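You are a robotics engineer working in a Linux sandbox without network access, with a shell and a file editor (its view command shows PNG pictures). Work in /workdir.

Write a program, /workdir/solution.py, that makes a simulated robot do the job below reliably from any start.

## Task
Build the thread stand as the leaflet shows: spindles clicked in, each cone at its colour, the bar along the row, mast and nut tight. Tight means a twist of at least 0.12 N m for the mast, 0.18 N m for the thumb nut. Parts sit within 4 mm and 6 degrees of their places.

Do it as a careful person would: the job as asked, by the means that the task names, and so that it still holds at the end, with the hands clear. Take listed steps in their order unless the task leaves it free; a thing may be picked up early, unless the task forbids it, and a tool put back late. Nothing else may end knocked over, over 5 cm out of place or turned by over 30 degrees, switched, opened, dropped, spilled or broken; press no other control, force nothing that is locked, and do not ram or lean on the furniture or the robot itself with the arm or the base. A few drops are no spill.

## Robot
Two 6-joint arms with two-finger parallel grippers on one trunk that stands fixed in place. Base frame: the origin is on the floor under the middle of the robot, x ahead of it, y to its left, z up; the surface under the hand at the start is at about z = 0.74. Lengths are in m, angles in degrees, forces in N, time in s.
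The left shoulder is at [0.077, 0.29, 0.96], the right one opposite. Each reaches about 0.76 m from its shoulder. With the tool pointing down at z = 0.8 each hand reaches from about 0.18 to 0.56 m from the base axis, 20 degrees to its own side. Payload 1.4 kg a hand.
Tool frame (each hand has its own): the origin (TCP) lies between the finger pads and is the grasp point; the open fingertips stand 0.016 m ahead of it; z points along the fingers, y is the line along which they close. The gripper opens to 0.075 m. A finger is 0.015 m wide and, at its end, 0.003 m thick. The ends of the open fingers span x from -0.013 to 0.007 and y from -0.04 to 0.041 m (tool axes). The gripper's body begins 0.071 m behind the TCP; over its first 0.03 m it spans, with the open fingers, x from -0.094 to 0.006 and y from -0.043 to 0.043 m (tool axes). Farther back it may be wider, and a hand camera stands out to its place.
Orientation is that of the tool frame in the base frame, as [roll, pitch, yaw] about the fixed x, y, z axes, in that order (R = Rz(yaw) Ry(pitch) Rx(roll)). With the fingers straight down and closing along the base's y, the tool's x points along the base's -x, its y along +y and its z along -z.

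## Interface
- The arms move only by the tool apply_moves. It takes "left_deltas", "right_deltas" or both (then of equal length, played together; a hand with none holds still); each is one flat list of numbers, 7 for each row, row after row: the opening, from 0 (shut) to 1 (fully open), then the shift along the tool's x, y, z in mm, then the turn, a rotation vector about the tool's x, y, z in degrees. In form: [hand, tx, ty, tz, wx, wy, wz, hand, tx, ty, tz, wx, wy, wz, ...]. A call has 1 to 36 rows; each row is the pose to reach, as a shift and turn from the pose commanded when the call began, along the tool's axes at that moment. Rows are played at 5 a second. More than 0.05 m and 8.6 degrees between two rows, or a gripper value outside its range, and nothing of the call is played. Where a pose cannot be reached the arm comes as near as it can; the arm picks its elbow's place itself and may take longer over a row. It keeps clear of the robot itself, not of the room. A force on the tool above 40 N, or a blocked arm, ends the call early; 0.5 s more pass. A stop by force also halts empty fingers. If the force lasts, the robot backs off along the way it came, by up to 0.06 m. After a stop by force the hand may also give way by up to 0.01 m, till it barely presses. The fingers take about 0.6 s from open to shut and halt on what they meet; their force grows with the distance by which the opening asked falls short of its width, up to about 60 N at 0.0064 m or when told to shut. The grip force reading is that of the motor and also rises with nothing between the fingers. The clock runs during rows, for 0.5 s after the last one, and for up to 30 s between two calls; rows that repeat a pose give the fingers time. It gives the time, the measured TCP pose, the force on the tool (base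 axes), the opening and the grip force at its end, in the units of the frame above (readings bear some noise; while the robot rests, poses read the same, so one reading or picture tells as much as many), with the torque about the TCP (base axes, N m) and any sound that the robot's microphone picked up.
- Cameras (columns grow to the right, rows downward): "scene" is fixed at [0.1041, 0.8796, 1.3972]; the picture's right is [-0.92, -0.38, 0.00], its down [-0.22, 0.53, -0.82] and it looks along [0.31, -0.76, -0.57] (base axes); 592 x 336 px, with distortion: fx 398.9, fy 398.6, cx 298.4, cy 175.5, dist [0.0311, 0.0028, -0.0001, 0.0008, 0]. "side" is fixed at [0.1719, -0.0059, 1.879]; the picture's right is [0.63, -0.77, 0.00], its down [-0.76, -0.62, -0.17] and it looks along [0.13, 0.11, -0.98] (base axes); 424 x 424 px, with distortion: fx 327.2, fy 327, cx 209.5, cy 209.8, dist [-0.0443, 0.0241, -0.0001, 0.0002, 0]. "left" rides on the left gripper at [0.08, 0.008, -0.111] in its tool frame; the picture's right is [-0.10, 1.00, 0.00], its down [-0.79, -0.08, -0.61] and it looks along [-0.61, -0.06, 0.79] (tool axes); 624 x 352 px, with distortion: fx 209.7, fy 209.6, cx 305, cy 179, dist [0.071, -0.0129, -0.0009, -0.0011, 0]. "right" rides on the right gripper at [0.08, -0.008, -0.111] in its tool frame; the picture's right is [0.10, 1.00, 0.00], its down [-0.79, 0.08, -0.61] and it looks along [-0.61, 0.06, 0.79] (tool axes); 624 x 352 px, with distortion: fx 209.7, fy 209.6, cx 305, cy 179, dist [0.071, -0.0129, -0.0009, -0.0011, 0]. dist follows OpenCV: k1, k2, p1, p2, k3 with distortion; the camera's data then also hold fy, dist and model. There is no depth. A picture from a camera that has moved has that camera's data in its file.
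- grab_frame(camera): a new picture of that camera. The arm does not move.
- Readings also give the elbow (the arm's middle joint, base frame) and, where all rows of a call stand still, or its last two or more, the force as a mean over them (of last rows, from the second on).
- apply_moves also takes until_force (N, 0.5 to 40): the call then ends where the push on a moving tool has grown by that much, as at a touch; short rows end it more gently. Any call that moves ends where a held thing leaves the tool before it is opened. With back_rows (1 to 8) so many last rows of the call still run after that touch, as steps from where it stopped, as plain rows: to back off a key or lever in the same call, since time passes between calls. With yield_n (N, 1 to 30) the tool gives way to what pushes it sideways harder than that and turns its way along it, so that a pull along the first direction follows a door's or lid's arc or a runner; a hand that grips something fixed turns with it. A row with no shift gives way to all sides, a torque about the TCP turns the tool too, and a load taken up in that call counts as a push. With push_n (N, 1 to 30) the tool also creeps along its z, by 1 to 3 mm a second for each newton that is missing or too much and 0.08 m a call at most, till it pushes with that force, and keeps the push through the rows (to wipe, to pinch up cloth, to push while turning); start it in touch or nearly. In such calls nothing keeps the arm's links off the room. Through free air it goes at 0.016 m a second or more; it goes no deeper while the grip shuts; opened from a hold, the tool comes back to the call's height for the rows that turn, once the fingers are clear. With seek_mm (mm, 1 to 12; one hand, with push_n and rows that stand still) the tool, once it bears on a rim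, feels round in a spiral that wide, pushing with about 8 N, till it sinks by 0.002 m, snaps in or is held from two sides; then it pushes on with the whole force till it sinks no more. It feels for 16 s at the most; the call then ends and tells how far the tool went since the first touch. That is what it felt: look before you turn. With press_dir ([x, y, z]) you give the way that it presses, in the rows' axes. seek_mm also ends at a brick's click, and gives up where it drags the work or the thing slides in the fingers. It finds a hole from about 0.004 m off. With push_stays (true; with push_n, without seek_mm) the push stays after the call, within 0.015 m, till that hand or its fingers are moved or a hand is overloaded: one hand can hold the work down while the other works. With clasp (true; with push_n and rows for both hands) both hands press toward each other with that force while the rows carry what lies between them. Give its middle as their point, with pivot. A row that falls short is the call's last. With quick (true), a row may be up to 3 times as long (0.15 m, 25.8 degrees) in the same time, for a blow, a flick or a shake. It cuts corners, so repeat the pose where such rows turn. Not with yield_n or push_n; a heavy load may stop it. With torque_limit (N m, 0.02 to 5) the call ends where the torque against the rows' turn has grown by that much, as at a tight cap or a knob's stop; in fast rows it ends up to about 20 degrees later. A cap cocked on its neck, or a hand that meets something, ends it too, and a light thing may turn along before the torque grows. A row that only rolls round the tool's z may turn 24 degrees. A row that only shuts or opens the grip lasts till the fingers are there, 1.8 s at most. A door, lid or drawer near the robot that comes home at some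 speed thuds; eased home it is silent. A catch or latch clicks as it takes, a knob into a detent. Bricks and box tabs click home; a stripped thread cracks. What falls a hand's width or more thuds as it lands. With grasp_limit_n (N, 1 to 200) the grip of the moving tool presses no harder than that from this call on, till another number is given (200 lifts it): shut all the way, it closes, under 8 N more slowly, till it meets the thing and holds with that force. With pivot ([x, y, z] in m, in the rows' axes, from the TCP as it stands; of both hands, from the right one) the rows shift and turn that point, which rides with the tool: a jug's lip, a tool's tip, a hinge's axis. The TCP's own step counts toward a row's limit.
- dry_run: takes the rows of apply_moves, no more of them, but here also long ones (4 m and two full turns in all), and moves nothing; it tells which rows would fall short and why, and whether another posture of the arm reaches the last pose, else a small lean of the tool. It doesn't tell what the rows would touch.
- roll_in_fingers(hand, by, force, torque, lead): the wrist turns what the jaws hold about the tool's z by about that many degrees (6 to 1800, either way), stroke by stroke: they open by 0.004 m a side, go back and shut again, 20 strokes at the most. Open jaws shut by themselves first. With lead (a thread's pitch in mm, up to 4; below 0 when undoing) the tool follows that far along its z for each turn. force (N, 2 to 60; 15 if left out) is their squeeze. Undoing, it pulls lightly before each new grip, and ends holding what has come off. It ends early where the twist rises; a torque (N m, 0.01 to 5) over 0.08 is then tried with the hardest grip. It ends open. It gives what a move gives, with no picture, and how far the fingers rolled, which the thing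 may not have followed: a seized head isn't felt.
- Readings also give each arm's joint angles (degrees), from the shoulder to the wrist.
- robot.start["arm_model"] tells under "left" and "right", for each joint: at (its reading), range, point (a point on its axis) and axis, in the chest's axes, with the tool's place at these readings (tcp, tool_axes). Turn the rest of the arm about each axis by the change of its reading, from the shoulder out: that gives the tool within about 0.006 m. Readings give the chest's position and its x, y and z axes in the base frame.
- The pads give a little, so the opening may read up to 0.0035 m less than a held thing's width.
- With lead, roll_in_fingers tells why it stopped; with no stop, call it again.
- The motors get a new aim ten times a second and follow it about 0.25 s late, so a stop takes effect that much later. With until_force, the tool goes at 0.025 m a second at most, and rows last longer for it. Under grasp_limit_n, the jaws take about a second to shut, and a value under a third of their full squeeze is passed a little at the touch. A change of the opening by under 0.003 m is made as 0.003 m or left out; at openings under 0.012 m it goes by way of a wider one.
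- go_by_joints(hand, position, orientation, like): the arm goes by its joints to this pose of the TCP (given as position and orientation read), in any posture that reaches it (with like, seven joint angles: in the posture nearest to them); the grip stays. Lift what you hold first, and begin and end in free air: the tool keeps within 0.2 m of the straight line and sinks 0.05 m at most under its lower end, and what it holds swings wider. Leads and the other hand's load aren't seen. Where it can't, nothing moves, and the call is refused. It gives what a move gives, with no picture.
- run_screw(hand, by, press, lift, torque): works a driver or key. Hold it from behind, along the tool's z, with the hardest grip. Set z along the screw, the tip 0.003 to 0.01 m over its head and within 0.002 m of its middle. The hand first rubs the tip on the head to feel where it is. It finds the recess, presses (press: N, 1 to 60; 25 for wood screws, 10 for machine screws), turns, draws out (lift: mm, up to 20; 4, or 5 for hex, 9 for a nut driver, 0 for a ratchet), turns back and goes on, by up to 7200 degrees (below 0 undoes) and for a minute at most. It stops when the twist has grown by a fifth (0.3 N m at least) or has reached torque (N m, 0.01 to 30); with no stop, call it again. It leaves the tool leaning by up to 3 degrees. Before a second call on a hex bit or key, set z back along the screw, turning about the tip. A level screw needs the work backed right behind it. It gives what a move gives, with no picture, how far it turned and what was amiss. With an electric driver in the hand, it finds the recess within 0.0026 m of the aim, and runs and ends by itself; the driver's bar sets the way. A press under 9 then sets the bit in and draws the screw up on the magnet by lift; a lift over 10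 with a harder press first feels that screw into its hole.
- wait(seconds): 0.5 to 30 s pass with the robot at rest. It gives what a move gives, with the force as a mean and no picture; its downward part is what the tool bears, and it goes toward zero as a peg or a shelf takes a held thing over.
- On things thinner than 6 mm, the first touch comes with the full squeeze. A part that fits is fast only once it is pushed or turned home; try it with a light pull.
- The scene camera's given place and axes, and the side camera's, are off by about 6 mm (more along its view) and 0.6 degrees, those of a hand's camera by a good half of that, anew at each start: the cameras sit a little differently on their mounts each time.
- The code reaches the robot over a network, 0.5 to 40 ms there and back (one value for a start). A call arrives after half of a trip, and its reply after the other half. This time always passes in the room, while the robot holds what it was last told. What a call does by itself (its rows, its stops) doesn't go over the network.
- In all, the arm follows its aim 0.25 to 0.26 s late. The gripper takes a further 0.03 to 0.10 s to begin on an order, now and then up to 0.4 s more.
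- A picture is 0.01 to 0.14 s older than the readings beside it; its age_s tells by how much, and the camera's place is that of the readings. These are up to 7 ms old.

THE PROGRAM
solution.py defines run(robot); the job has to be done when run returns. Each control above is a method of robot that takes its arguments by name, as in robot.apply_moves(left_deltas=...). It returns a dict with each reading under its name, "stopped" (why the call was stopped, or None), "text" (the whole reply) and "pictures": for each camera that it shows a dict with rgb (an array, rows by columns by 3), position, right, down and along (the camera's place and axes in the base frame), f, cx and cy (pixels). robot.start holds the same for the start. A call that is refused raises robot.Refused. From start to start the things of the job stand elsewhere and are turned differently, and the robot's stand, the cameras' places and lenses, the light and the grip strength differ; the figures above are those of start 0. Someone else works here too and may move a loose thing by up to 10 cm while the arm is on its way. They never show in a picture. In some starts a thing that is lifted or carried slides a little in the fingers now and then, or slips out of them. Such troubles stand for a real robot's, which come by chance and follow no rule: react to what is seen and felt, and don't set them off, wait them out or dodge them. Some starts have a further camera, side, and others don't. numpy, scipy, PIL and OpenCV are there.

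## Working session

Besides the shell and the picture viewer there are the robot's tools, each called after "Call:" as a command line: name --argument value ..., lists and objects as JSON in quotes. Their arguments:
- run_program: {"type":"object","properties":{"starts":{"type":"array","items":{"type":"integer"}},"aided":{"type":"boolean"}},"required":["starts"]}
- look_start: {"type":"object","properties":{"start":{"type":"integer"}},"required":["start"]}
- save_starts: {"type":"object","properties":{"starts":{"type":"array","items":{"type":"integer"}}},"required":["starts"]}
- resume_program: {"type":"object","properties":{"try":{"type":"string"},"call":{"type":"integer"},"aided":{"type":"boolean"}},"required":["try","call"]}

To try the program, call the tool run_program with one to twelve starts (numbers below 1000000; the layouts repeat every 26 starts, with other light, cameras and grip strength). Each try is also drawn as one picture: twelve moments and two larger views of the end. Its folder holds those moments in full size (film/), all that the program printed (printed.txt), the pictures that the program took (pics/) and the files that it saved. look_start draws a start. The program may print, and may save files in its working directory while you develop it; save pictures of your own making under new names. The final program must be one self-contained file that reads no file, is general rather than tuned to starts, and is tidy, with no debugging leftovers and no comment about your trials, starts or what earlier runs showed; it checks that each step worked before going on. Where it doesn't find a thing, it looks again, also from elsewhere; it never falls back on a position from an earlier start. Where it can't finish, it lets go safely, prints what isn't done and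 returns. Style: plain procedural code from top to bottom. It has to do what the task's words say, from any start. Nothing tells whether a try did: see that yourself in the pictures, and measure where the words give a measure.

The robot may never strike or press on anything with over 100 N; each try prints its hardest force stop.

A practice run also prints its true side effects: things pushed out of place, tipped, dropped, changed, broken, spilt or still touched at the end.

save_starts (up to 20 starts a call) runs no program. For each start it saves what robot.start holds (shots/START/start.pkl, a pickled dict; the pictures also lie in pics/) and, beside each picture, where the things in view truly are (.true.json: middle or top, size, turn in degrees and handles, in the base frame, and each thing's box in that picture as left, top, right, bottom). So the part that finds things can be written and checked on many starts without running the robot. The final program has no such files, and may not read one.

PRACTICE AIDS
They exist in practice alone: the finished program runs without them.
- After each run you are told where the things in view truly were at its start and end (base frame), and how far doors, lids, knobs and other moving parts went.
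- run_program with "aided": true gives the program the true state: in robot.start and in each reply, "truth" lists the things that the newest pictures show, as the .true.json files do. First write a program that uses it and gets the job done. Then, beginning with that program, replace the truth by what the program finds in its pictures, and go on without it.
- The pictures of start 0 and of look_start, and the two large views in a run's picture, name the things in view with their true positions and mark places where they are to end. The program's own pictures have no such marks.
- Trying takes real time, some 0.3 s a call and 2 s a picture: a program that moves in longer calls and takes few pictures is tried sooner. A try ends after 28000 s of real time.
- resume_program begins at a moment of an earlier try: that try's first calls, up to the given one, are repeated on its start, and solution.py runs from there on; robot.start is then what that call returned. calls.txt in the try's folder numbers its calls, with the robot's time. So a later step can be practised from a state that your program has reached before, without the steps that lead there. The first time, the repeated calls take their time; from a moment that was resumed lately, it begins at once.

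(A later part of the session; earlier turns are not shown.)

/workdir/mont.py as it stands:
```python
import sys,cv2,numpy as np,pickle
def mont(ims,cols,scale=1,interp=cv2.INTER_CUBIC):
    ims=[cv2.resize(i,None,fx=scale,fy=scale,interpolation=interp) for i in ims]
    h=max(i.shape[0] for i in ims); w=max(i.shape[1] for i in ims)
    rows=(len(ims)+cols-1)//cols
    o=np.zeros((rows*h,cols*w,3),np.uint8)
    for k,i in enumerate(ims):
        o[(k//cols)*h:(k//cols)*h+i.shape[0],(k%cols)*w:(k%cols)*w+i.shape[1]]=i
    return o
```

```bash
cd /workdir; cat > lay.py <<'E'
import json,glob,pickle,numpy as np,os
from mont import *
def truth(s):
    out={}
    for f in glob.glob(f'shots/{s}/pics/*.true.json'):
        for t in json.load(open(f))['things']:
            out[(t['name'],tuple(t['centre']))]=t
    return list(out.values())
if __name__=='__main__':
    from collections import defaultdict
    D=defaultdict(list)
    for s in sorted(int(x) for x in os.listdir('shots')):
        T=truth(s)
        d=pickle.load(open(f'shots/{s}/start.pkl','rb'))
        b=[t for t in T if t['name']=='thread stand base'][0]
        print(s,list(d['pictures']),b['centre'],b['yaw'],d['chest position'],len(T))
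        for t in T: D[t['name']].append(t['centre']+[t['yaw']]+t['size'])
    for k,v in D.items():
        v=np.array(v); print(k,len(v),v.min(0),v.max(0))
E
python3 lay.py
```

```text
0 ['scene', 'right', 'left', 'side'] [0.384, 0.077, 0.755] -89.0 [0.0, 0.0001, 0.9599] 16
1 ['scene', 'right', 'left', 'side'] [0.42, 0.034, 0.755] -95.0 [-0.0, 0.0001, 0.96] 16
2 ['scene', 'right', 'left', 'side'] [0.413, 0.072, 0.755] -90.0 [0.0002, -0.0001, 0.9602] 16
3 ['scene', 'right', 'left', 'side'] [0.354, 0.019, 0.755] -89.0 [-0.0, 0.0, 0.9601] 16
4 ['scene', 'right', 'left', 'side'] [0.395, 0.112, 0.755] -86.0 [-0.0, 0.0, 0.9599] 16
5 ['scene', 'right', 'left', 'side'] [0.413, 0.025, 0.755] -90.0 [0.0001, 0.0, 0.9601] 16
6 ['scene', 'right', 'left', 'side'] [0.411, 0.041, 0.755] -99.0 [0.0001, 0.0001, 0.96] 16
7 ['scene', 'right', 'left', 'side'] [0.413, 0.075, 0.755] -90.0 [0.0, 0.0001, 0.96] 16
8 ['scene', 'right', 'left', 'side'] [0.354, -0.039, 0.755] -95.0 [-0.0, 0.0001, 0.96] 16
9 ['scene', 'right', 'left', 'side'] [0.4, 0.043, 0.755] -91.0 [0.0, -0.0001, 0.96] 16
10 ['scene', 'right', 'left', 'side'] [0.403, -0.015, 0.755] -84.0 [-0.0001, -0.0002, 0.9599] 16
11 ['scene', 'right', 'left', 'side'] [0.389, -0.042, 0.755] -94.0 [0.0, -0.0, 0.9601] 16
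12 ['scene', 'right', 'left', 'side'] [0.345, -0.034, 0.755] -89.0 [-0.0001, -0.0, 0.9599] 16
13 ['scene', 'right', 'left', 'side'] [0.411, -0.032, 0.755] -92.0 [0.0, 0.0, 0.9601] 16
14 ['scene', 'right', 'left', 'side'] [0.453, -0.076, 0.755] -95.0 [-0.0001, -0.0, 0.9601] 16
15 ['scene', 'right', 'left', 'side'] [0.343, 0.098, 0.755] -89.0 [0.0001, 0.0, 0.96] 16
16 ['scene', 'right', 'left', 'side'] [0.366, 0.024, 0.755] -94.0 [-0.0, -0.0001, 0.9599] 16
17 ['scene', 'right', 'left', 'side'] [0.434, 0.022, 0.755] -86.0 [0.0001, -0.0001, 0.96] 16
18 ['scene', 'right', 'left', 'side'] [0.473, 0.057, 0.755] -91.0 [0.0002, -0.0002, 0.9601] 16
19 ['scene', 'right', 'left', 'side'] [0.325, 0.146, 0.755] -90.0 [0.0, 0.0001, 0.96] 16
20 ['scene', 'right', 'left', 'side'] [0.413, 0.074, 0.755] -92.0 [0.0, -0.0001, 0.96] 16
21 ['scene', 'right', 'left', 'side'] [0.401, 0.153, 0.755] -96.0 [0.0001, -0.0002, 0.96] 16
22 ['scene', 'right', 'left', 'side'] [0.426, 0.037, 0.755] -90.0 [-0.0001, -0.0001, 0.96] 16
23 ['scene', 'right', 'left', 'side'] [0.426, 0.07, 0.755] -93.0 [0.0001, 0.0, 0.96] 16
24 ['scene', 'right', 'left', 'side'] [0.388, 0.004, 0.755] -96.0 [-0.0001, -0.0001, 0.9601] 16
25 ['scene', 'right', 'left', 'side'] [0.452, 0.088, 0.755] -96.0 [0.0, -0.0002, 0.9601] 16
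26 ['scene', 'right', 'left', 'side'] [0.384, 0.077, 0.755] -89.0 [-0.0, 0.0, 0.96] 16
27 ['scene', 'right', 'left', 'side'] [0.42, 0.034, 0.755] -95.0 [0.0, -0.0, 0.96] 16
52 ['scene', 'right', 'left', 'side'] [0.384, 0.077, 0.755] -89.0 [-0.0002, -0.0, 0.96] 16
thread stand base 29 [ 3.25e-01 -7.60e-02  7.55e-01 -9.90e+01  3.60e-01  1.00e-01  3.00e-02] [ 4.73e-01  1.53e-01  7.55e-01 -8.40e+01  3.60e-01  1.00e-01  3.00e-02]
cone dish 116 [ 1.89e-01 -4.99e-01  7.47e-01 -1.77e+02  6.60e-02  6.60e-02  1.50e-02] [ 7.11e-01 -4.80e-02  7.47e-01  1.78e+02  6.60e-02  6.60e-02  1.50e-02]
cone adapter 116 [ 2.32e-01 -3.11e-01  7.61e-01 -1.76e+02  3.60e-02  3.40e-02  4.20e-02] [6.69e-01 5.27e-01 7.61e-01 1.80e+02 3.60e-02 3.40e-02 4.20e-02]
yellow thread cone 29 [ 2.69e-01  2.04e-01  7.96e-01 -1.59e+02  6.10e-02  6.10e-02  1.13e-01] [5.31e-01 4.11e-01 7.96e-01 1.71e+02 6.10e-02 6.10e-02 1.13e-01]
orange thread cone 29 [ 1.94e-01  2.07e-01  7.96e-01 -1.78e+02  6.10e-02  6.10e-02  1.13e-01] [3.95e-01 4.68e-01 7.96e-01 1.67e+02 6.10e-02 6.10e-02 1.13e-01]
teal thread cone 29 [ 3.30e-01  3.10e-01  7.96e-01 -1.77e+02  6.10e-02  6.10e-02  1.13e-01] [5.33e-01 5.53e-01 7.96e-01 1.78e+02 6.10e-02 6.10e-02 1.13e-01]
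purple thread cone 29 [ 2.19e-01  3.33e-01  7.96e-01 -1.80e+02  6.10e-02  6.10e-02  1.13e-01] [4.21e-01 5.87e-01 7.96e-01 1.56e+02 6.10e-02 6.10e-02 1.13e-01]
thread guide bar 29 [ 2.08e-01 -4.20e-02  7.58e-01 -1.06e+02  3.16e-01  1.80e-02  8.00e-03] [ 3.44e-01  1.15e-01  7.58e-01 -7.80e+01  3.16e-01  1.80e-02  8.00e-03]
spindle 58 [ 4.56e-01 -1.76e-01  7.99e-01 -1.05e+02  1.40e-02  1.40e-02  9.90e-02] [ 6.29e-01  1.13e-01  7.99e-01 -7.20e+01  1.40e-02  1.40e-02  9.90e-02]
```

```bash
cd /workdir; cat > plan.py <<'E'
from lay import *
ims=[]
for s in range(26):
    T=truth(s)
    d=pickle.load(open(f'shots/{s}/start.pkl','rb'))
    p=d['pictures']['side']
    S=0.003
    X,Y=np.meshgrid(np.arange(0.9,0.05,-S),np.arange(0.7,-0.65,-S),indexing='ij')
    P=np.stack([X,Y,np.full_like(X,0.75)],-1)-p['position']
    z=P@p['along'];x=P@p['right']/z;y=P@p['down']/z
    r2=x*x+y*y;k=1+p['dist'][0]*r2+p['dist'][1]*r2*r2
    im=cv2.remap(p['rgb'][...,::-1].copy(),(p['f']*x*k+p['cx']).astype('f4'),(p['fy']*y*k+p['cy']).astype('f4'),cv2.INTER_CUBIC)
    for t in T:
        c=t['centre'];cv2.circle(im,(int((0.7-c[1])/S),int((0.9-c[0])/S)),2,(0,0,255),-1)
    for sy in(0.3,-0.3):
        cv2.circle(im,(int((0.7-sy)/S),int((0.9-0.06)/S)),int(0.5/S),(0,255,255),1)
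    cv2.putText(im,str(s),(5,20),0,0.7,(0,0,255),2)
    ims.append(im)
cv2.imwrite('v/a.png',mont(ims[:16],4))
cv2.imwrite('v/b.png',mont(ims[16:],4))
E
python3 plan.py
```

```text
(no output)
```

View /workdir/v/a.png

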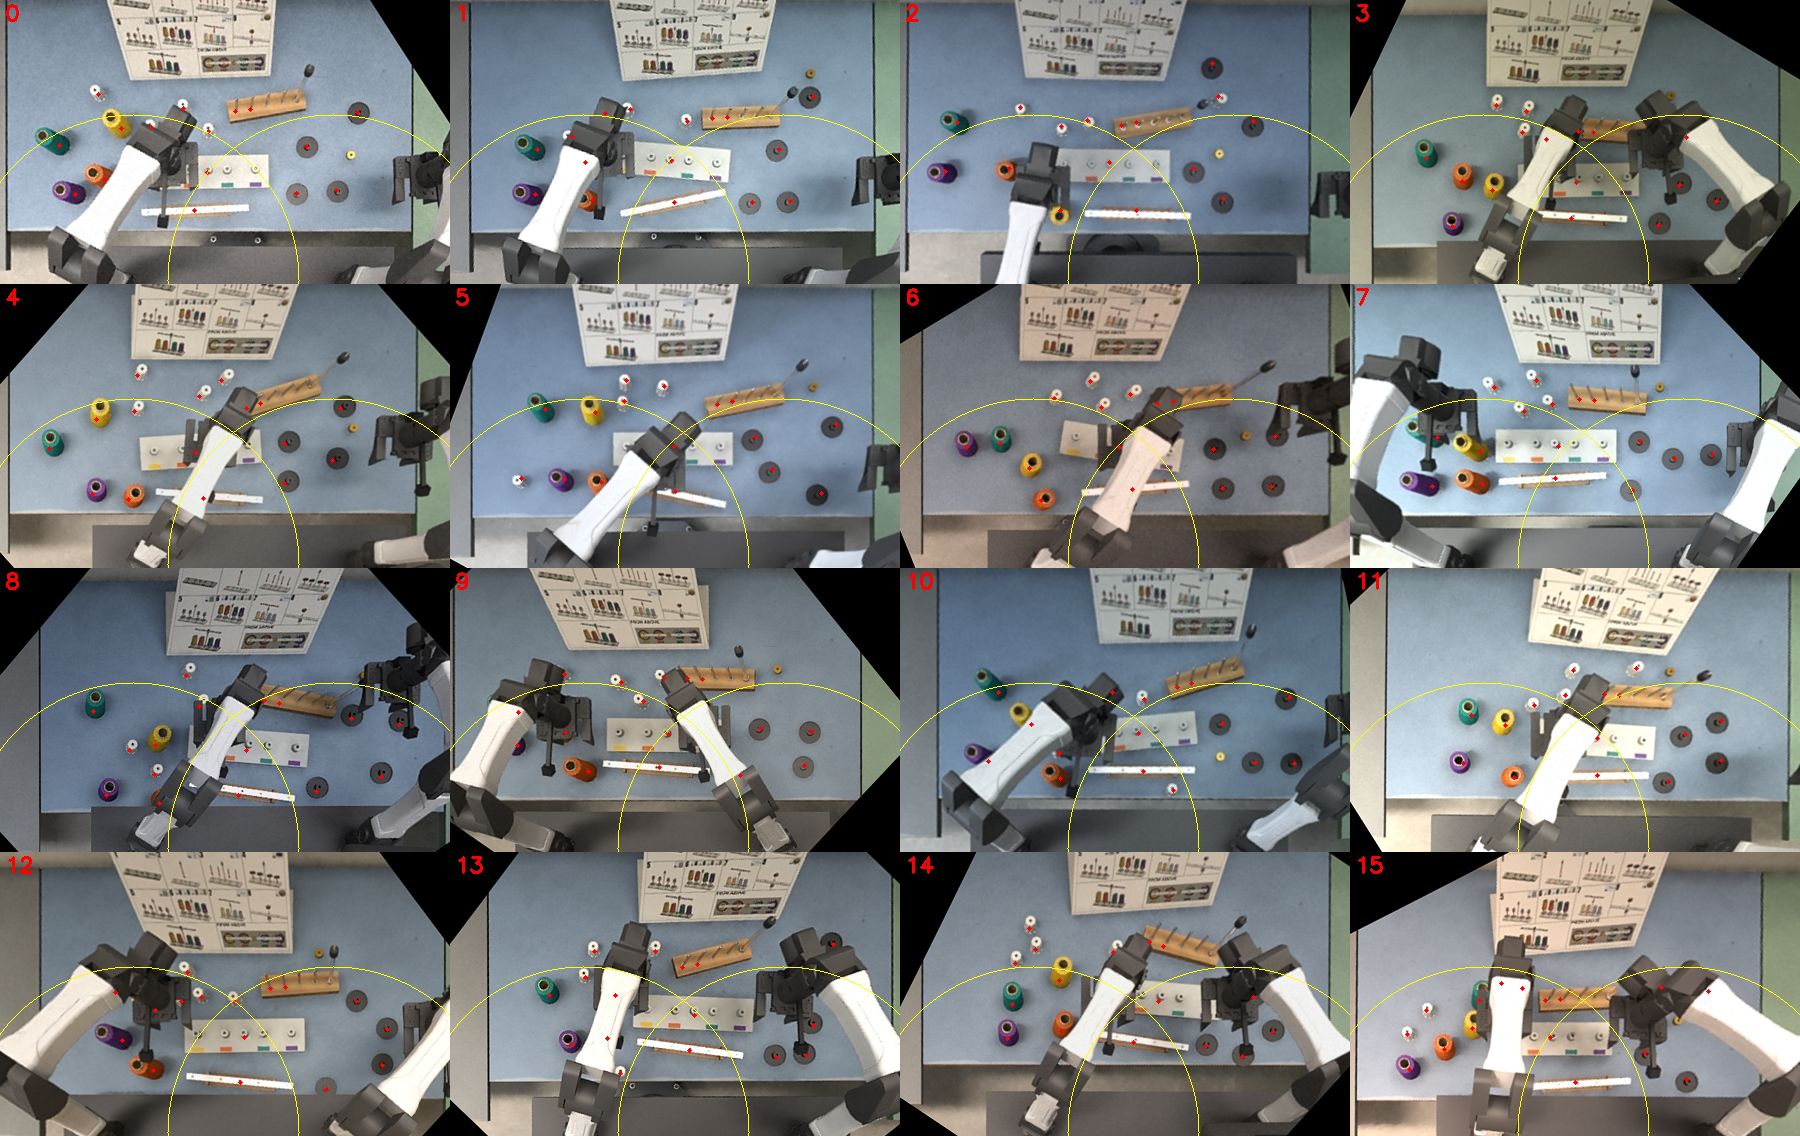

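View /workdir/v/b.png

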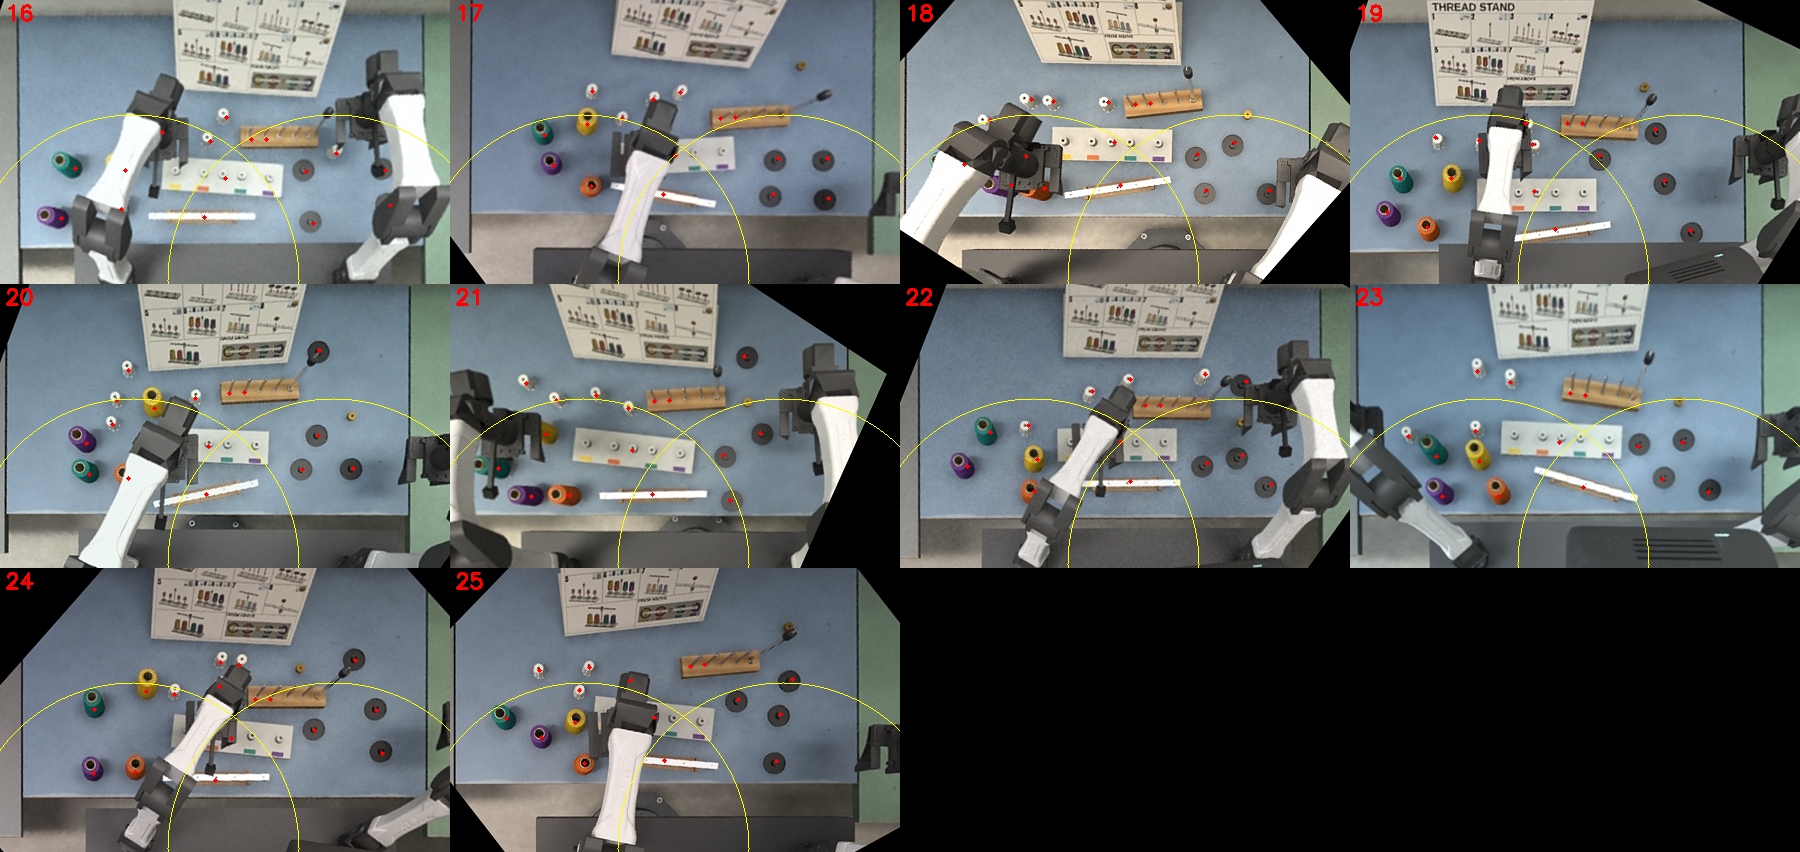

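```bash
cd /workdir; cat > kin.py <<'E'
import numpy as np,pickle
from scipy.spatial.transform import Rotation as Rot
IDX=[0,1,3,4,5,6]
def rodr(a,t):
    K=np.array([[0,-a[2],a[1]],[a[2],0,-a[0]],[-a[1],a[0],0]])
    return np.eye(3)+np.sin(t)*K+(1-np.cos(t))*K@K
class Arm:
    def __init__(s,m,chest):
        s.at=np.radians(m['at'])[IDX]; s.rng=np.radians(m['range'])[IDX]
        s.pt=np.array(m['point'])[IDX]+chest; s.ax=np.array(m['axis'])[IDX]; s.ax/=np.linalg.norm(s.ax,axis=1)[:,None]
        s.tcp=np.array(m['tcp'])+chest; s.R=np.array(m['tool_axes']).T
    def fk(s,q):
        R=np.eye(3);t=np.zeros(3);A=[];P=[]
        for i in range(6):
            a=R@s.ax[i];p=R@s.pt[i]+t;A.append(a);P.append(p)
            r=rodr(a,q[i]-s.at[i]);R=r@R;t=r@(t-p)+p
        p=R@s.tcp+t;A=np.array(A);P=np.array(P)
        J=np.vstack([np.cross(A,p-P).T,A.T])
        return p,R@s.R,J,P
    def ik(s,p,R,q=None):
        q=s.at.copy() if q is None else q.copy()
        for _ in range(60):
            p0,R0,J,_=s.fk(q)
            e=np.r_[p-p0,0.2*Rot.from_matrix(R@R0.T).as_rotvec()]
            if np.linalg.norm(e)<1e-4: break
            J=J*np.array([1,1,1,.2,.2,.2])[:,None]
            d=np.linalg.solve(J.T@J+1e-4*np.eye(6),J.T@e)
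            q=np.clip(q+d*min(1,0.4/np.abs(d).max()),s.rng[:,0],s.rng[:,1])
        return q,np.linalg.norm(e)
def down(yaw,pitch=0):
    return (Rot.from_euler('z',yaw,degrees=True)*Rot.from_euler('y',-pitch,degrees=True)).as_matrix()@np.diag([-1.,1,-1])
if __name__=='__main__':
    d=pickle.load(open('shots/0/start.pkl','rb'))
    A=Arm(d['arm_model']['right'],np.array(d['chest position']))
    print(A.pt, A.tcp)
    d2=pickle.load(open('shots/3/start.pkl','rb'))
    print(A.fk(np.radians(d2['right_joint angles'])[IDX])[0],d2['right_position'])
    for yaw,pit in [(0,0),(90,0),(0,15),(0,30),(0,45),(0,60),(0,90)]:
      print('yaw',yaw,'pitch',pit)
      for z in [0.75,0.8,0.85,0.9,0.95,1.0,1.05,1.1,1.15]:
        ok=[x for x in np.arange(0.1,0.85,0.01) if A.ik(np.array([0.06+x,-0.3,z]),down(yaw,pit))[1]<1e-3]
        print('  ',z,(round(min(ok),2),round(max(ok),2)) if ok else None)
E
python3 kin.py
```

```text
[[ 0.06   -0.2999  0.919 ]
 [ 0.0778 -0.309   0.9599]
 [ 0.1036 -0.3223  1.2223]
 [ 0.3263 -0.4369  1.1916]
 [ 0.3594 -0.454   1.1164]
 [ 0.3231 -0.4359  1.0823]] [ 0.2747 -0.4353  0.9529]
[ 0.315545   -0.11084739  0.95702719] [0.3157, -0.1108, 0.9573]
yaw 0 pitch 0
   0.75 (np.float64(0.1), np.float64(0.49))
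   0.8 (np.float64(0.1), np.float64(0.48))
   0.85 (np.float64(0.1), np.float64(0.47))
   0.9 (np.float64(0.1), np.float64(0.45))
   0.95 (np.float64(0.1), np.float64(0.41))
   1.0 (np.float64(0.1), np.float64(0.35))
   1.05 None
   1.1 None
   1.15 None
yaw 90 pitch 0
   0.75 (np.float64(0.1), np.float64(0.53))
   0.8 (np.float64(0.1), np.float64(0.52))
   0.85 (np.float64(0.1), np.float64(0.51))
   0.9 (np.float64(0.1), np.float64(0.49))
   0.95 (np.float64(0.1), np.float64(0.45))
   1.0 (np.float64(0.13), np.float64(0.39))
   1.05 None
   1.1 None
   1.15 None
yaw 0 pitch 15
   0.75 (np.float64(0.12), np.float64(0.55))
   0.8 (np.float64(0.1), np.float64(0.55))
   0.85 (np.float64(0.1), np.float64(0.54))
   0.9 (np.float64(0.1), np.float64(0.52))
   0.95 (np.float64(0.1), np.float64(0.5))
   1.0 (np.float64(0.1), np.float64(0.46))
   1.05 (np.float64(0.12), np.float64(0.41))
   1.1 None
   1.15 None
yaw 0 pitch 30
   0.75 (np.float64(0.19), np.float64(0.61))
   0.8 (np.float64(0.15), np.float64(0.61))
   0.85 (np.float64(0.1), np.float64(0.6))
   0.9 (np.float64(0.1), np.float64(0.59))
   0.95 (np.float64(0.1), np.float64(0.57))
   1.0 (np.float64(0.1), np.float64(0.54))
   1.05 (np.float64(0.1), np.float64(0.5))
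   1.1 (np.float64(0.12), np.float64(0.46))
   1.15 (np.float64(0.21), np.float64(0.36))
yaw 0 pitch 45
   0.75 (np.float64(0.25), np.float64(0.67))
   0.8 (np.float64(0.24), np.float64(0.67))
   0.85 (np.float64(0.14), np.float64(0.66))
   0.9 (np.float64(0.11), np.float64(0.65))
   0.95 (np.float64(0.1), np.float64(0.64))
   1.0 (np.float64(0.1), np.float64(0.61))
   1.05 (np.float64(0.1), np.float64(0.58))
   1.1 (np.float64(0.1), np.float64(0.54))
   1.15 (np.float64(0.11), np.float64(0.49))
yaw 0 pitch 60
   0.75 (np.float64(0.33), np.float64(0.72))
   0.8 (np.float64(0.3), np.float64(0.72))
   0.85 (np.float64(0.28), np.float64(0.72))
   0.9 (np.float64(0.18), np.float64(0.71))
   0.95 (np.float64(0.16), np.float64(0.7))
   1.0 (np.float64(0.11), np.float64(0.68))
   1.05 (np.float64(0.1), np.float64(0.66))
   1.1 (np.float64(0.1), np.float64(0.62))
   1.15 (np.float64(0.1), np.float64(0.58))
yaw 0 pitch 90
   0.75 (np.float64(0.59), np.float64(0.75))
   0.8 (np.float64(0.56), np.float64(0.76))
   0.85 (np.float64(0.53), np.float64(0.77))
   0.9 (np.float64(0.47), np.float64(0.77))
   0.95 (np.float64(0.34), np.float64(0.77))
   1.0 (np.float64(0.24), np.float64(0.77))
   1.05 (np.float64(0.22), np.float64(0.76))
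   1.1 (np.float64(0.18), np.float64(0.74))
   1.15 (np.float64(0.11), np.float64(0.72))
```

```bash
cd /workdir; cat > lib0.py <<'E'
import numpy as np,time,pickle,cv2
from scipy.spatial.transform import Rotation as Rot
def down(yaw,pitch=0):
    return (Rot.from_euler('z',yaw,degrees=True)*Rot.from_euler('y',-pitch,degrees=True)).as_matrix()@np.diag([-1.,1,-1])
def eul(R): return Rot.from_matrix(R).as_euler('xyz',degrees=True).tolist()
def pose(r,h): return np.array(r[h+'_position']),Rot.from_euler('xyz',r[h+'_orientation'],degrees=True).as_matrix()
LOG=[]
def keep(tag,r):
    LOG.append((tag,dict(r)))
    pickle.dump(LOG,open('log.pkl','wb'))
CMD={}
GRIP={'left':1.,'right':1.}
def goj(robot,h,p,R):
    r=robot.go_by_joints(hand=h,position=list(map(float,p)),orientation=eul(R))
    CMD[h]=(np.array(p,float),R);return r
def mv(robot,h,p,R=None,g=None,step=0.03,hold=0,**kw):
    p0,R0=CMD[h]
    if R is None:R=R0
    if g is not None:GRIP[h]=g
    d=R0.T@(np.array(p)-p0);w=Rot.from_matrix(R0.T@R).as_rotvec(degrees=True)
    n=int(max(1,np.ceil(np.linalg.norm(d)/step),np.ceil(np.linalg.norm(w)/8)))
    rows=[]
    for i in list(range(1,n+1))+[n]*hold: rows+=[GRIP[h]]+list(d*1000*i/n)+list(w*i/n)
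    r=robot.apply_moves(**{h+'_deltas':[float(x) for x in rows]},**kw)
    CMD[h]=(np.array(p,float),R);return r
E
cat lib0.py > solution.py; cat >> solution.py <<'E'
def run(robot):
    print(robot.start.keys()); print(robot.start.get('truth'))
    print([m for m in dir(robot) if not m.startswith('_')])
    t=time.time()
    r=goj(robot,'left',[0.35,0.25,1.0],down(0,20));print(r['text'],time.time()-t,r.keys())
    r=mv(robot,'left',[0.55,0.22,1.02],down(0,55));print(r['text'],time.time()-t,r.keys(),list(r['pictures']))
    r=robot.grab_frame(camera='left');print(r['text'],time.time()-t,r.keys());keep('a',r)
    for k,(p,R) in enumerate([([0.68,0.22,0.98],down(0,50)),([0.68,0.10,0.98],down(0,50)),([0.66,0.0,0.98],down(0,50)),([0.66,0.05,0.88],down(0,50)),([0.66,0.2,0.88],down(0,50))]):
        r=mv(robot,'left',p,R);print(r['text'],time.time()-t)
        r=robot.grab_frame(camera='left');keep('a',r)
    r=mv(robot,'left',[0.55,0.25,1.02],down(0,45))
    r=robot.grab_frame(camera='scene');keep('a',r)
E
```

```text
(no output)
```

Call:
run_program --starts '[0]' --aided true

```text
start 0: the program ran to its end; ended at 11 s after 15 calls; force stops 0; side effects: none; picture: runs/003_start0/film.png
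truly, at the start (base frame, m): thread stand base middle [0.384, 0.077, 0.755], turned -89.0 degrees; cone dish middle [0.319, -0.189, 0.747], turned -45.0 degrees; cone adapter middle [0.617, 0.405, 0.761], turned -10.0 degrees; yellow thread cone middle [0.514, 0.336, 0.796], turned -94.0 degrees; cone dish middle [0.327, -0.311, 0.747], turned 8.0 degrees; cone adapter middle [0.575, 0.149, 0.761], turned -63.0 degrees; orange thread cone middle [0.363, 0.384, 0.796], turned -158.0 degrees; cone dish middle [0.563, -0.374, 0.747], turned -29.0 degrees; cone adapter middle [0.506, 0.075, 0.761], turned -171.0 degrees; teal thread cone middle [0.464, 0.522, 0.796], turned 143.0 degrees; cone dish middle [0.461, -0.219, 0.747], turned 4.0 degrees; cone adapter middle [0.517, 0.245, 0.761], turned -70.0 degrees; purple thread cone middle [0.317, 0.474, 0.796], turned -9.0 degrees; thread guide bar middle [0.269, 0.115, 0.758], turned -87.0 degrees; spindle middle [0.565, -0.007, 0.799], turned -80.0 degrees; spindle middle [0.572, -0.051, 0.799], turned -80.0 degrees
truly, at the end (base frame, m): thread stand base middle [0.384, 0.077, 0.755], turned -89.0 degrees; cone dish middle [0.319, -0.189, 0.747], turned -45.0 degrees; cone adapter middle [0.617, 0.405, 0.761], turned -10.0 degrees; yellow thread cone middle [0.514, 0.336, 0.796], turned -94.0 degrees; cone dish middle [0.327, -0.311, 0.747], turned 8.0 degrees; cone adapter middle [0.575, 0.149, 0.761], turned -63.0 degrees; orange thread cone middle [0.363, 0.384, 0.796], turned -158.0 degrees; cone dish middle [0.563, -0.374, 0.747], turned -29.0 degrees; cone adapter middle [0.506, 0.075, 0.761], turned -171.0 degrees; teal thread cone middle [0.464, 0.522, 0.796], turned 143.0 degrees; cone dish middle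 [0.461, -0.219, 0.747], turned 4.0 degrees; cone adapter middle [0.517, 0.245, 0.761], turned -70.0 degrees; purple thread cone middle [0.317, 0.474, 0.796], turned -9.0 degrees; thread guide bar middle [0.269, 0.115, 0.758], turned -87.0 degrees; spindle middle [0.565, -0.007, 0.799], turned -80.0 degrees; spindle middle [0.572, -0.051, 0.799], turned -80.0 degrees
0.0, -0.0001, 1.0]] 4.4779369831085205
clock: 6.5
left_position: [0.6753, 0.1097, 0.9883]
left_orientation: [-178.8, 51.3, 179.9]
left_wrist_force: [1.0, 1.0, 0.8]
left_moment: [0.0, -0.02, -0.06]
left_width: 0.075
left_finger_force: 0.2
left_joint angles: [20.0, 65.1, 0.0, 14.4, 50.6, 104.2, 12.7]
left_elbow: [0.3041, 0.211, 1.071]
left hand out of reach, approached as far as the arm can: row 2 (row 2: the arm is stretched; short by 0.027 m and 0.0 degrees)
right_position: [0.2745, -0.4354, 0.9531]
right_orientation: [180.0, -2.0, 179.2]
right_wrist_force: [0.2, -0.3, -0.3]
right_moment: [0.03, 0.02, -0.03]
right_width: 0.075
right_finger_force: 0.1
right_joint angles: [-27.2, 6.3, 0.0, 104.4, 71.0, 90.9, -26.4]
right_elbow: [0.104, -0.3221, 1.2222]
left joints allow a turn about the tool's z of: [0.0, -100.0]
chest position: [0.0, 0.0001, 0.9599]
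chest axes: [[1.0, 0.0, 0.0], [0.0, 1.0, 0.0], [0.0, 0.0, 1.0]] 5.694926500320435
clock: 7.8
left_position: [0.6614, 0.1655, 0.8514]
left_orientation: [178.2, 45.7, 179.8]
left_wrist_force: [3.1, -2.4, -0.4]
left_moment: [-0.02, 0.02, 0.05]
left_width: 0.075
left_finger_force: 0.0
left_joint angles: [15.2, 54.7, 0.0, 63.0, 18.0, 102.5, 10.7]
left_elbow: [0.2871, 0.2379, 1.1129]
right_position: [0.2745, -0.4354, 0.9531]
right_orientation: [180.0, -2.0, 179.2]
right_wrist_force: [-0.3, 0.2, 0.1]
right_moment: [0.0, -0.02, -0.02]
right_width: 0.075
right_finger_force: 0.1
right_joint angles: [-27.2, 6.3, 0.0, 104.4, 71.0, 90.9, -26.4]
right_elbow: [0.104, -0.3221, 1.2222]
left joints allow a turn about the tool's z of: [130.0, -110.0]
chest position: [0.0, 0.0001, 0.9599]
chest axes: [[1.0, 0.0, 0.0], [0.0, 1.0, 0.0], [0.0, 0.0, 1.0]] 6.863283395767212
clock: 9.5
left_position: [0.6653, 0.3137, 0.854]
left_orientation: [179.9, 46.8, -178.3]
left_wrist_force: [3.3, -0.1, 0.3]
left_moment: [-0.03, 0.06, 0.03]
left_width: 0.075
left_finger_force: 0.0
left_joint angles: [-1.2, 49.7, 0.0, 72.5, 11.0, 90.5, 0.3]
left_elbow: [0.2809, 0.3051, 1.1309]
right_position: [0.2745, -0.4353, 0.9531]
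right_orientation: [180.0, -2.0, 179.2]
right_wrist_force: [-0.5, 0.4, 1.0]
right_moment: [0.03, -0.01, 0.05]
right_width: 0.075
right_finger_force: 0.0
right_joint angles: [-27.2, 6.3, 0.0, 104.4, 71.0, 90.9, -26.4]
right_elbow: [0.104, -0.3221, 1.2222]
left joints allow a turn about the tool's z of: [120.0, -120.0]
chest position: [0.0, 0.0001, 0.9599]
chest axes: [[1.0, 0.0, 0.0], [0.0, 1.0, 0.0], [0.0, 0.0, 1.0]] 8.149723052978516
```

```bash
cd /workdir; ls runs/003_start0 runs/003_start0/*/; head -c 5000 runs/003_start0/printed.txt | cut -c1-400; cat runs/003_start0/calls.txt | cut -c1-200; python3 -c "
from mont import *
L=pickle.load(open('runs/003_start0/log.pkl','rb'))
ims=[r['pictures']['left']['rgb'][::-1,::-1,::-1].copy() for t,r in L if 'left' in r['pictures']]
cv2.imwrite('v/a.png',mont(ims,2,1.5))
"
```

```text
runs/003_start0:
calls.txt
film
film.png
log.pkl
pics
printed.txt
solution.py

runs/003_start0/film/:
00_0s.png
01_0s.png
02_6s.png
03_6s.png
04_6s.png
05_11s.png
06_11s.png
07_11s.png
08_11s.png
09_11s.png
10_11s.png
11_11s.png

runs/003_start0/pics/:
000_left.json
000_left.png
000_right.json
000_right.png
000_scene.json
000_scene.png
000_side.json
000_side.png
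003_left.json
003_left.png
005_left.json
005_left.png
008_left.json
008_left.png
010_left.json
010_left.png
012_left.json
012_left.png
014_left.json
014_left.png
017_scene.json
017_scene.png
dict_keys(['stopped', 'text', 'clock', 'left_position', 'left_orientation', 'left_wrist_force', 'left_moment', 'left_width', 'left_finger_force', 'left_joint angles', 'left_elbow', 'right_position', 'right_orientation', 'right_wrist_force', 'right_moment', 'right_width', 'right_finger_force', 'right_joint angles', 'right_elbow', 'chest position', 'chest axes', 'truth', 'pictures', 'arm_model'])
[{'name': 'thread stand base', 'centre': [0.384, 0.077, 0.755], 'size': [0.36, 0.1, 0.03], 'yaw': -89.0, 'tilt': 0, 'foot_top_z': [0.74, 0.77]}, {'name': 'cone dish', 'centre': [0.319, -0.189, 0.747], 'size': [0.066, 0.066, 0.015], 'yaw': -45.0, 'tilt': 0, 'foot_top_z': [0.74, 0.755]}, {'name': 'cone adapter', 'centre': [0.617, 0.405, 0.761], 'size': [0.036, 0.034, 0.042], 'yaw': -10.0, 'tilt': 0,
['Refused', 'start']
clock: 1.0
left_position: [0.3453, 0.2467, 1.0039]
left_orientation: [-178.8, 18.7, -177.8]
left_wrist_force: [1.3, 0.1, 1.3]
left_moment: [0.0, 0.05, 0.03]
left_width: 0.075
left_finger_force: 0.1
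left_joint angles: [10.4, -3.6, 0.0, 102.3, 62.7, 92.9, 12.0]
left_elbow: [0.0629, 0.2991, 1.2231]
right_position: [0.2745, -0.4353, 0.9531]
right_orientation: [180.0, -2.0, 179.2]
right_wrist_force: [-0.2, -0.5, 0.6]
right_moment: [0.0, 0.01, -0.01]
right_width: 0.075
right_finger_force: 0.0
right_joint angles: [-27.2, 6.3, 0.0, 104.4, 71.0, 90.9, -26.4]
right_elbow: [0.104, -0.3221, 1.2222]
chest position: [0.0, 0.0001, 0.9599]
chest axes: [[1.0, 0.0, 0.0], [0.0, 1.0, 0.0], [0.0, 0.0, 1.0]] 0.6371207237243652 dict_keys(['stopped', 'text', 'clock', 'left_position', 'left_orientation', 'left_wrist_force', 'left_moment', 'left_width', 'left_finger_force', 'left_joint angles', 'left_elbow', 'right_position', 'right_orientation', 'right_wrist_force', 'right_moment', 'right_width', 'right_finger_force', 'right_joint angles', '
clock: 2.9
left_position: [0.5345, 0.2241, 1.0093]
left_orientation: [-178.8, 51.8, -179.0]
left_wrist_force: [-2.5, 0.7, -0.6]
left_moment: [-0.01, 0.06, -0.02]
left_width: 0.075
left_finger_force: 0.1
left_joint angles: [11.3, 10.9, 0.0, 98.8, 19.0, 98.5, 7.7]
left_elbow: [0.128, 0.2861, 1.2189]
right_position: [0.2745, -0.4354, 0.9531]
right_orientation: [180.0, -2.0, 179.2]
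right_wrist_force: [-0.2, 0.0, -1.2]
right_moment: [-0.04, 0.0, 0.01]
right_width: 0.075
right_finger_force: 0.1
right_joint angles: [-27.2, 6.3, 0.0, 104.4, 71.0, 90.9, -26.4]
right_elbow: [0.104, -0.3221, 1.2222]
left joints allow a turn about the tool's z of: [120.0, -110.0]
chest position: [0.0, 0.0001, 0.9599]
chest axes: [[1.0, 0.0, 0.0], [0.0, 1.0, 0.0], [0.0, 0.0, 1.0]] 1.7170956134796143 dict_keys(['stopped', 'text', 'clock', 'left_position', 'left_orientation', 'left_wrist_force', 'left_moment', 'left_width', 'left_finger_force', 'left_joint angles', 'left_elbow', 'right_position', 'right_orientation', 'right_wrist_force', 'right_moment', 'right_width', 'right_finger_force', 'right_joint angles', '
1 1.0 s go_by_joints
2 2.9 s apply_moves
3 2.9 s grab_frame
4 4.4 s apply_moves
5 4.4 s grab_frame
6 5.5 s apply_moves
7 5.5 s grab_frame
8 6.5 s apply_moves
9 6.5 s grab_frame
10 7.8 s apply_moves
11 7.8 s grab_frame
12 9.5 s apply_moves
13 9.6 s grab_frame
14 11.5 s apply_moves
15 11.5 s grab_frame
```

View /workdir/v/a.png

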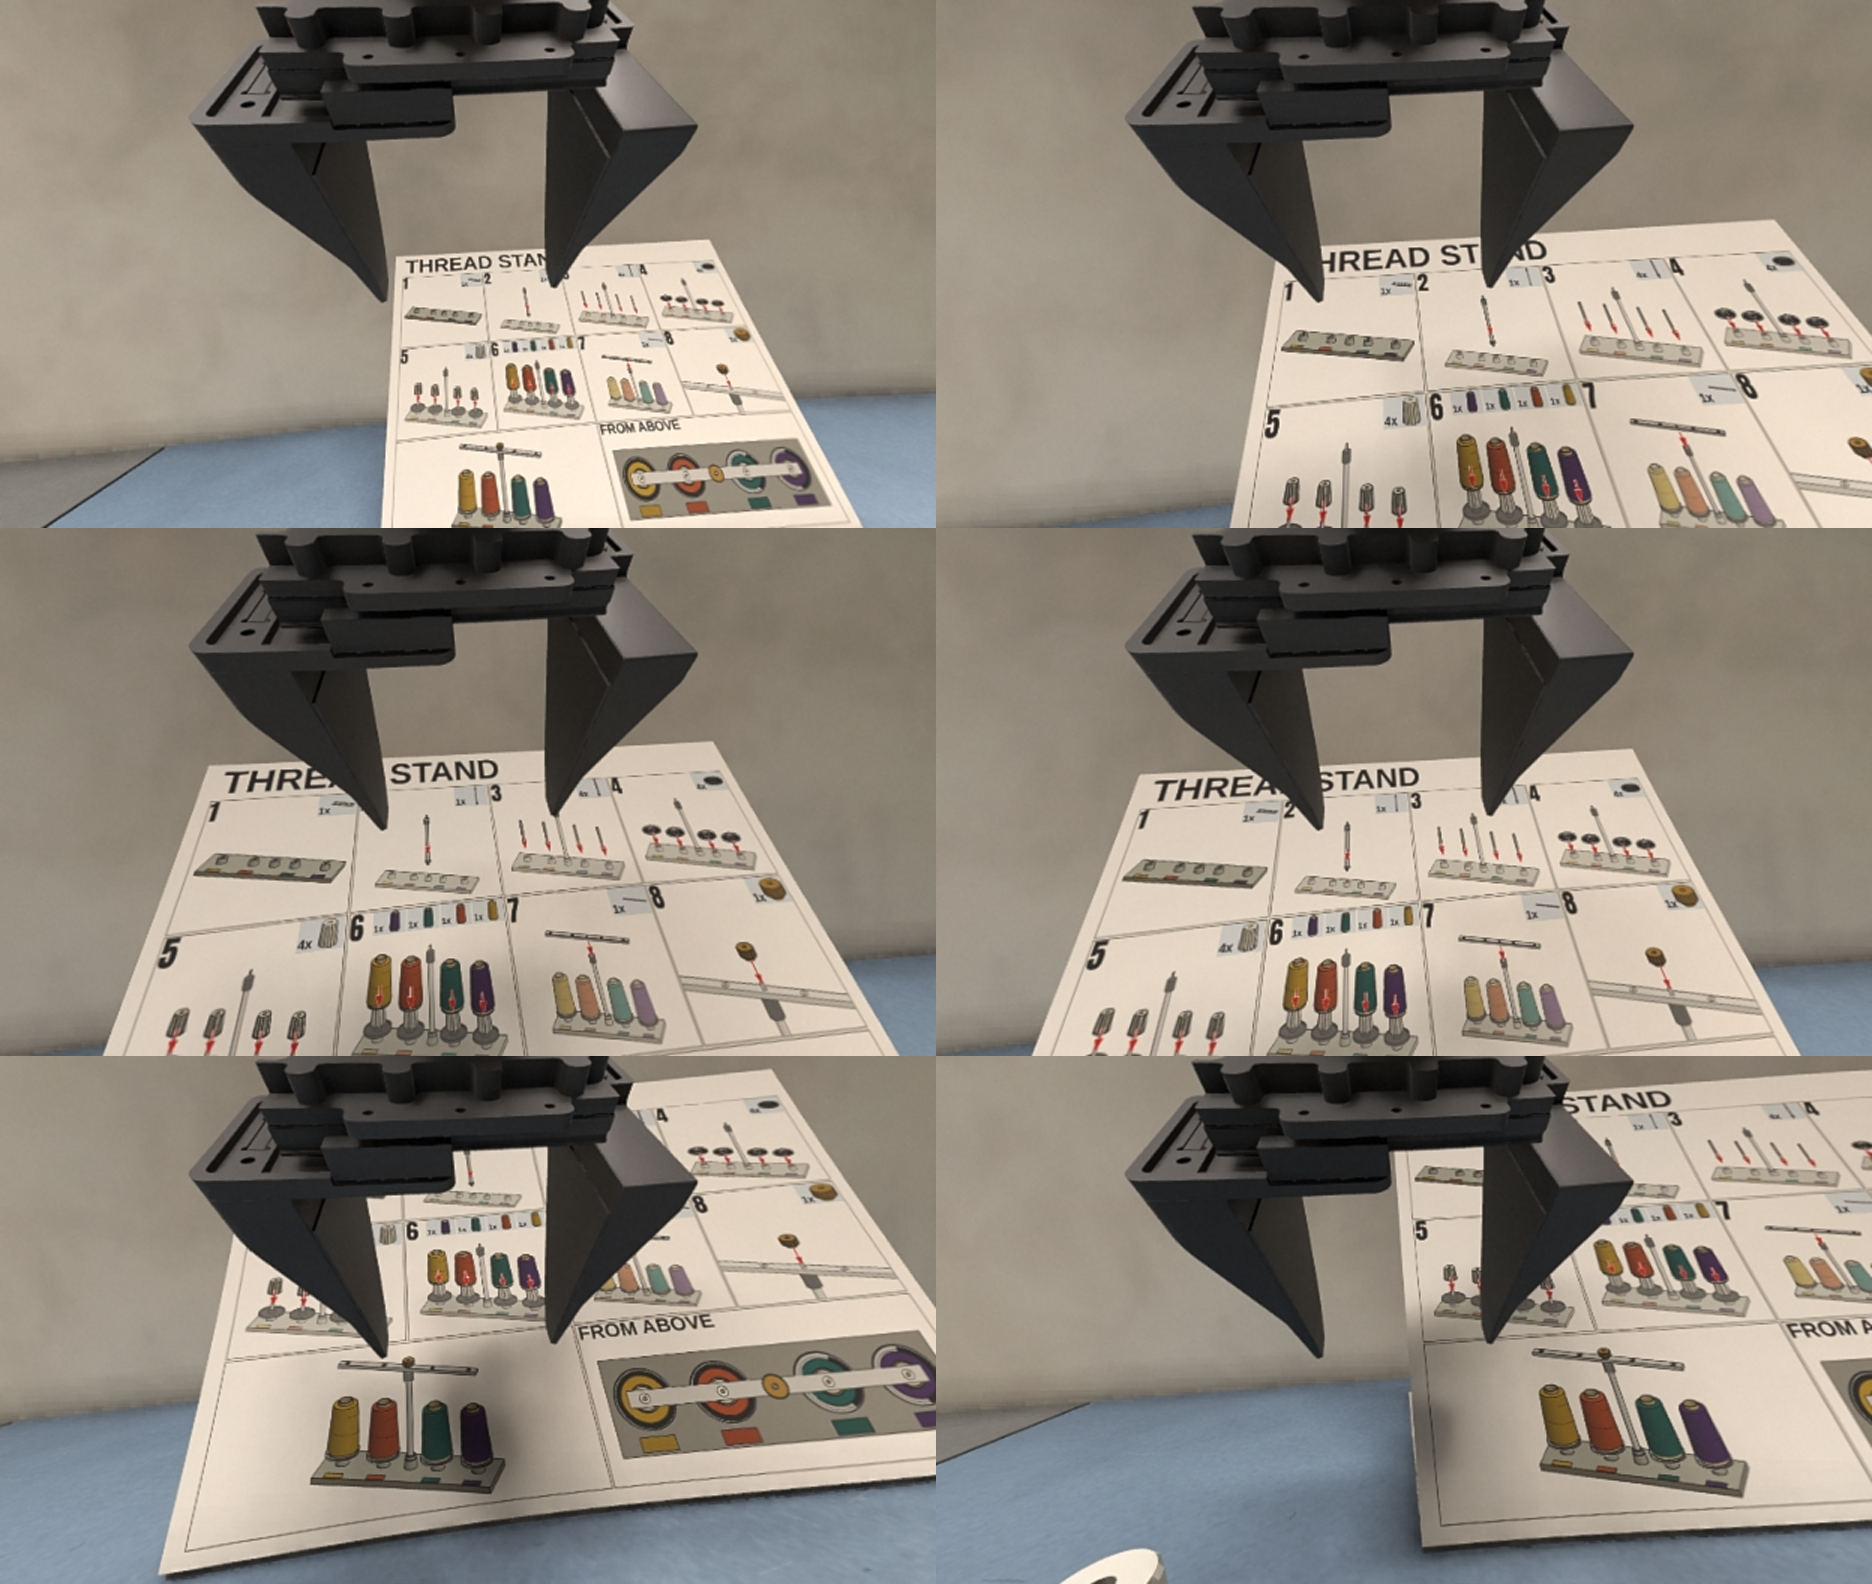

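```bash
cd /workdir; python3 - <<'E'
src=open('kin.py').read().split("def down")[0]
open('lib1.py','w').write(src+open('lib0.py').read()+'''
ARM={}
def init(robot):
    for h in('left','right'):
        ARM[h]=Arm(robot.start['arm_model'][h],np.array(robot.start['chest position']))
def radial(h,p): return np.degrees(np.arctan2(p[1]-(0.3 if h=='left' else -0.3),p[0]-0.06))
def ok(h,p,R): return ARM[h].ik(np.array(p),R)[1]<5e-4
def shot(robot,h,p,R,tag='',g=None):
    if not ok(h,p,R): print('skip',h,p,tag);return
    r=mv(robot,h,p,R,g=g)
    if 'reach' in r['text'] or r['stopped']: print(r['text']); goj(robot,h,p,R)
    r=robot.grab_frame(camera=h);r=dict(r);r['cmd']=CMD[h];keep(h+tag,r)
    print(h,tag,np.round(p,3),np.round((np.array(r[h+'_position'])-p)*1000,1),np.round(Rot.from_matrix(pose(r,h)[1]@R.T).as_rotvec(degrees=True),1),r[h+'_wrist_force'])
    return r
''')
E
cat lib1.py > solution.py; cat >> solution.py <<'E'
def run(robot):
    init(robot)
    goj(robot,'left',[0.30,0.25,0.98],down(0,0))
    goj(robot,'right',[0.27,-0.43,0.96],down(0,0))
    h='left'
    for p,y,pi in [([0.33,0.15,0.95],0,0),([0.38,0.08,0.92],0,-10),([0.36,0.08,0.85],0,0),([0.36,0.12,0.82],-20,15),([0.37,0.20,0.80],0,0),([0.38,0.1,0.86],-35,20),([0.26,0.12,0.83],0,0),([0.26,0.12,0.87],-30,0),([0.36,0.15,0.92],0,0),([0.47,0.2,0.83],0,10),([0.49,0.24,0.88],0,10),([0.40,0.3,0.95],0,10),([0.40,0.45,0.93],20,10),([0.3,0.45,0.97],20,0)]:
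        shot(robot,h,p,down(y,pi))
    h='right'
    for p,y,pi in [([0.33,-0.25,0.95],0,0),([0.32,-0.2,0.80],0,0),([0.43,-0.33,0.78],0,0),([0.43,-0.25,0.8],20,20),([0.45,-0.15,0.9],20,20),([0.52,-0.12,0.86],20,35),([0.52,-0.17,0.95],15,40),([0.53,-0.17,1.02],15,40),([0.5,-0.05,0.90],30,35),([0.38,0.0,0.90],30,10),([0.38,0.03,0.83],35,20),([0.33,-0.25,0.95],0,0)]:
        shot(robot,h,p,down(y,pi))
E
```

```text
(no output)
```

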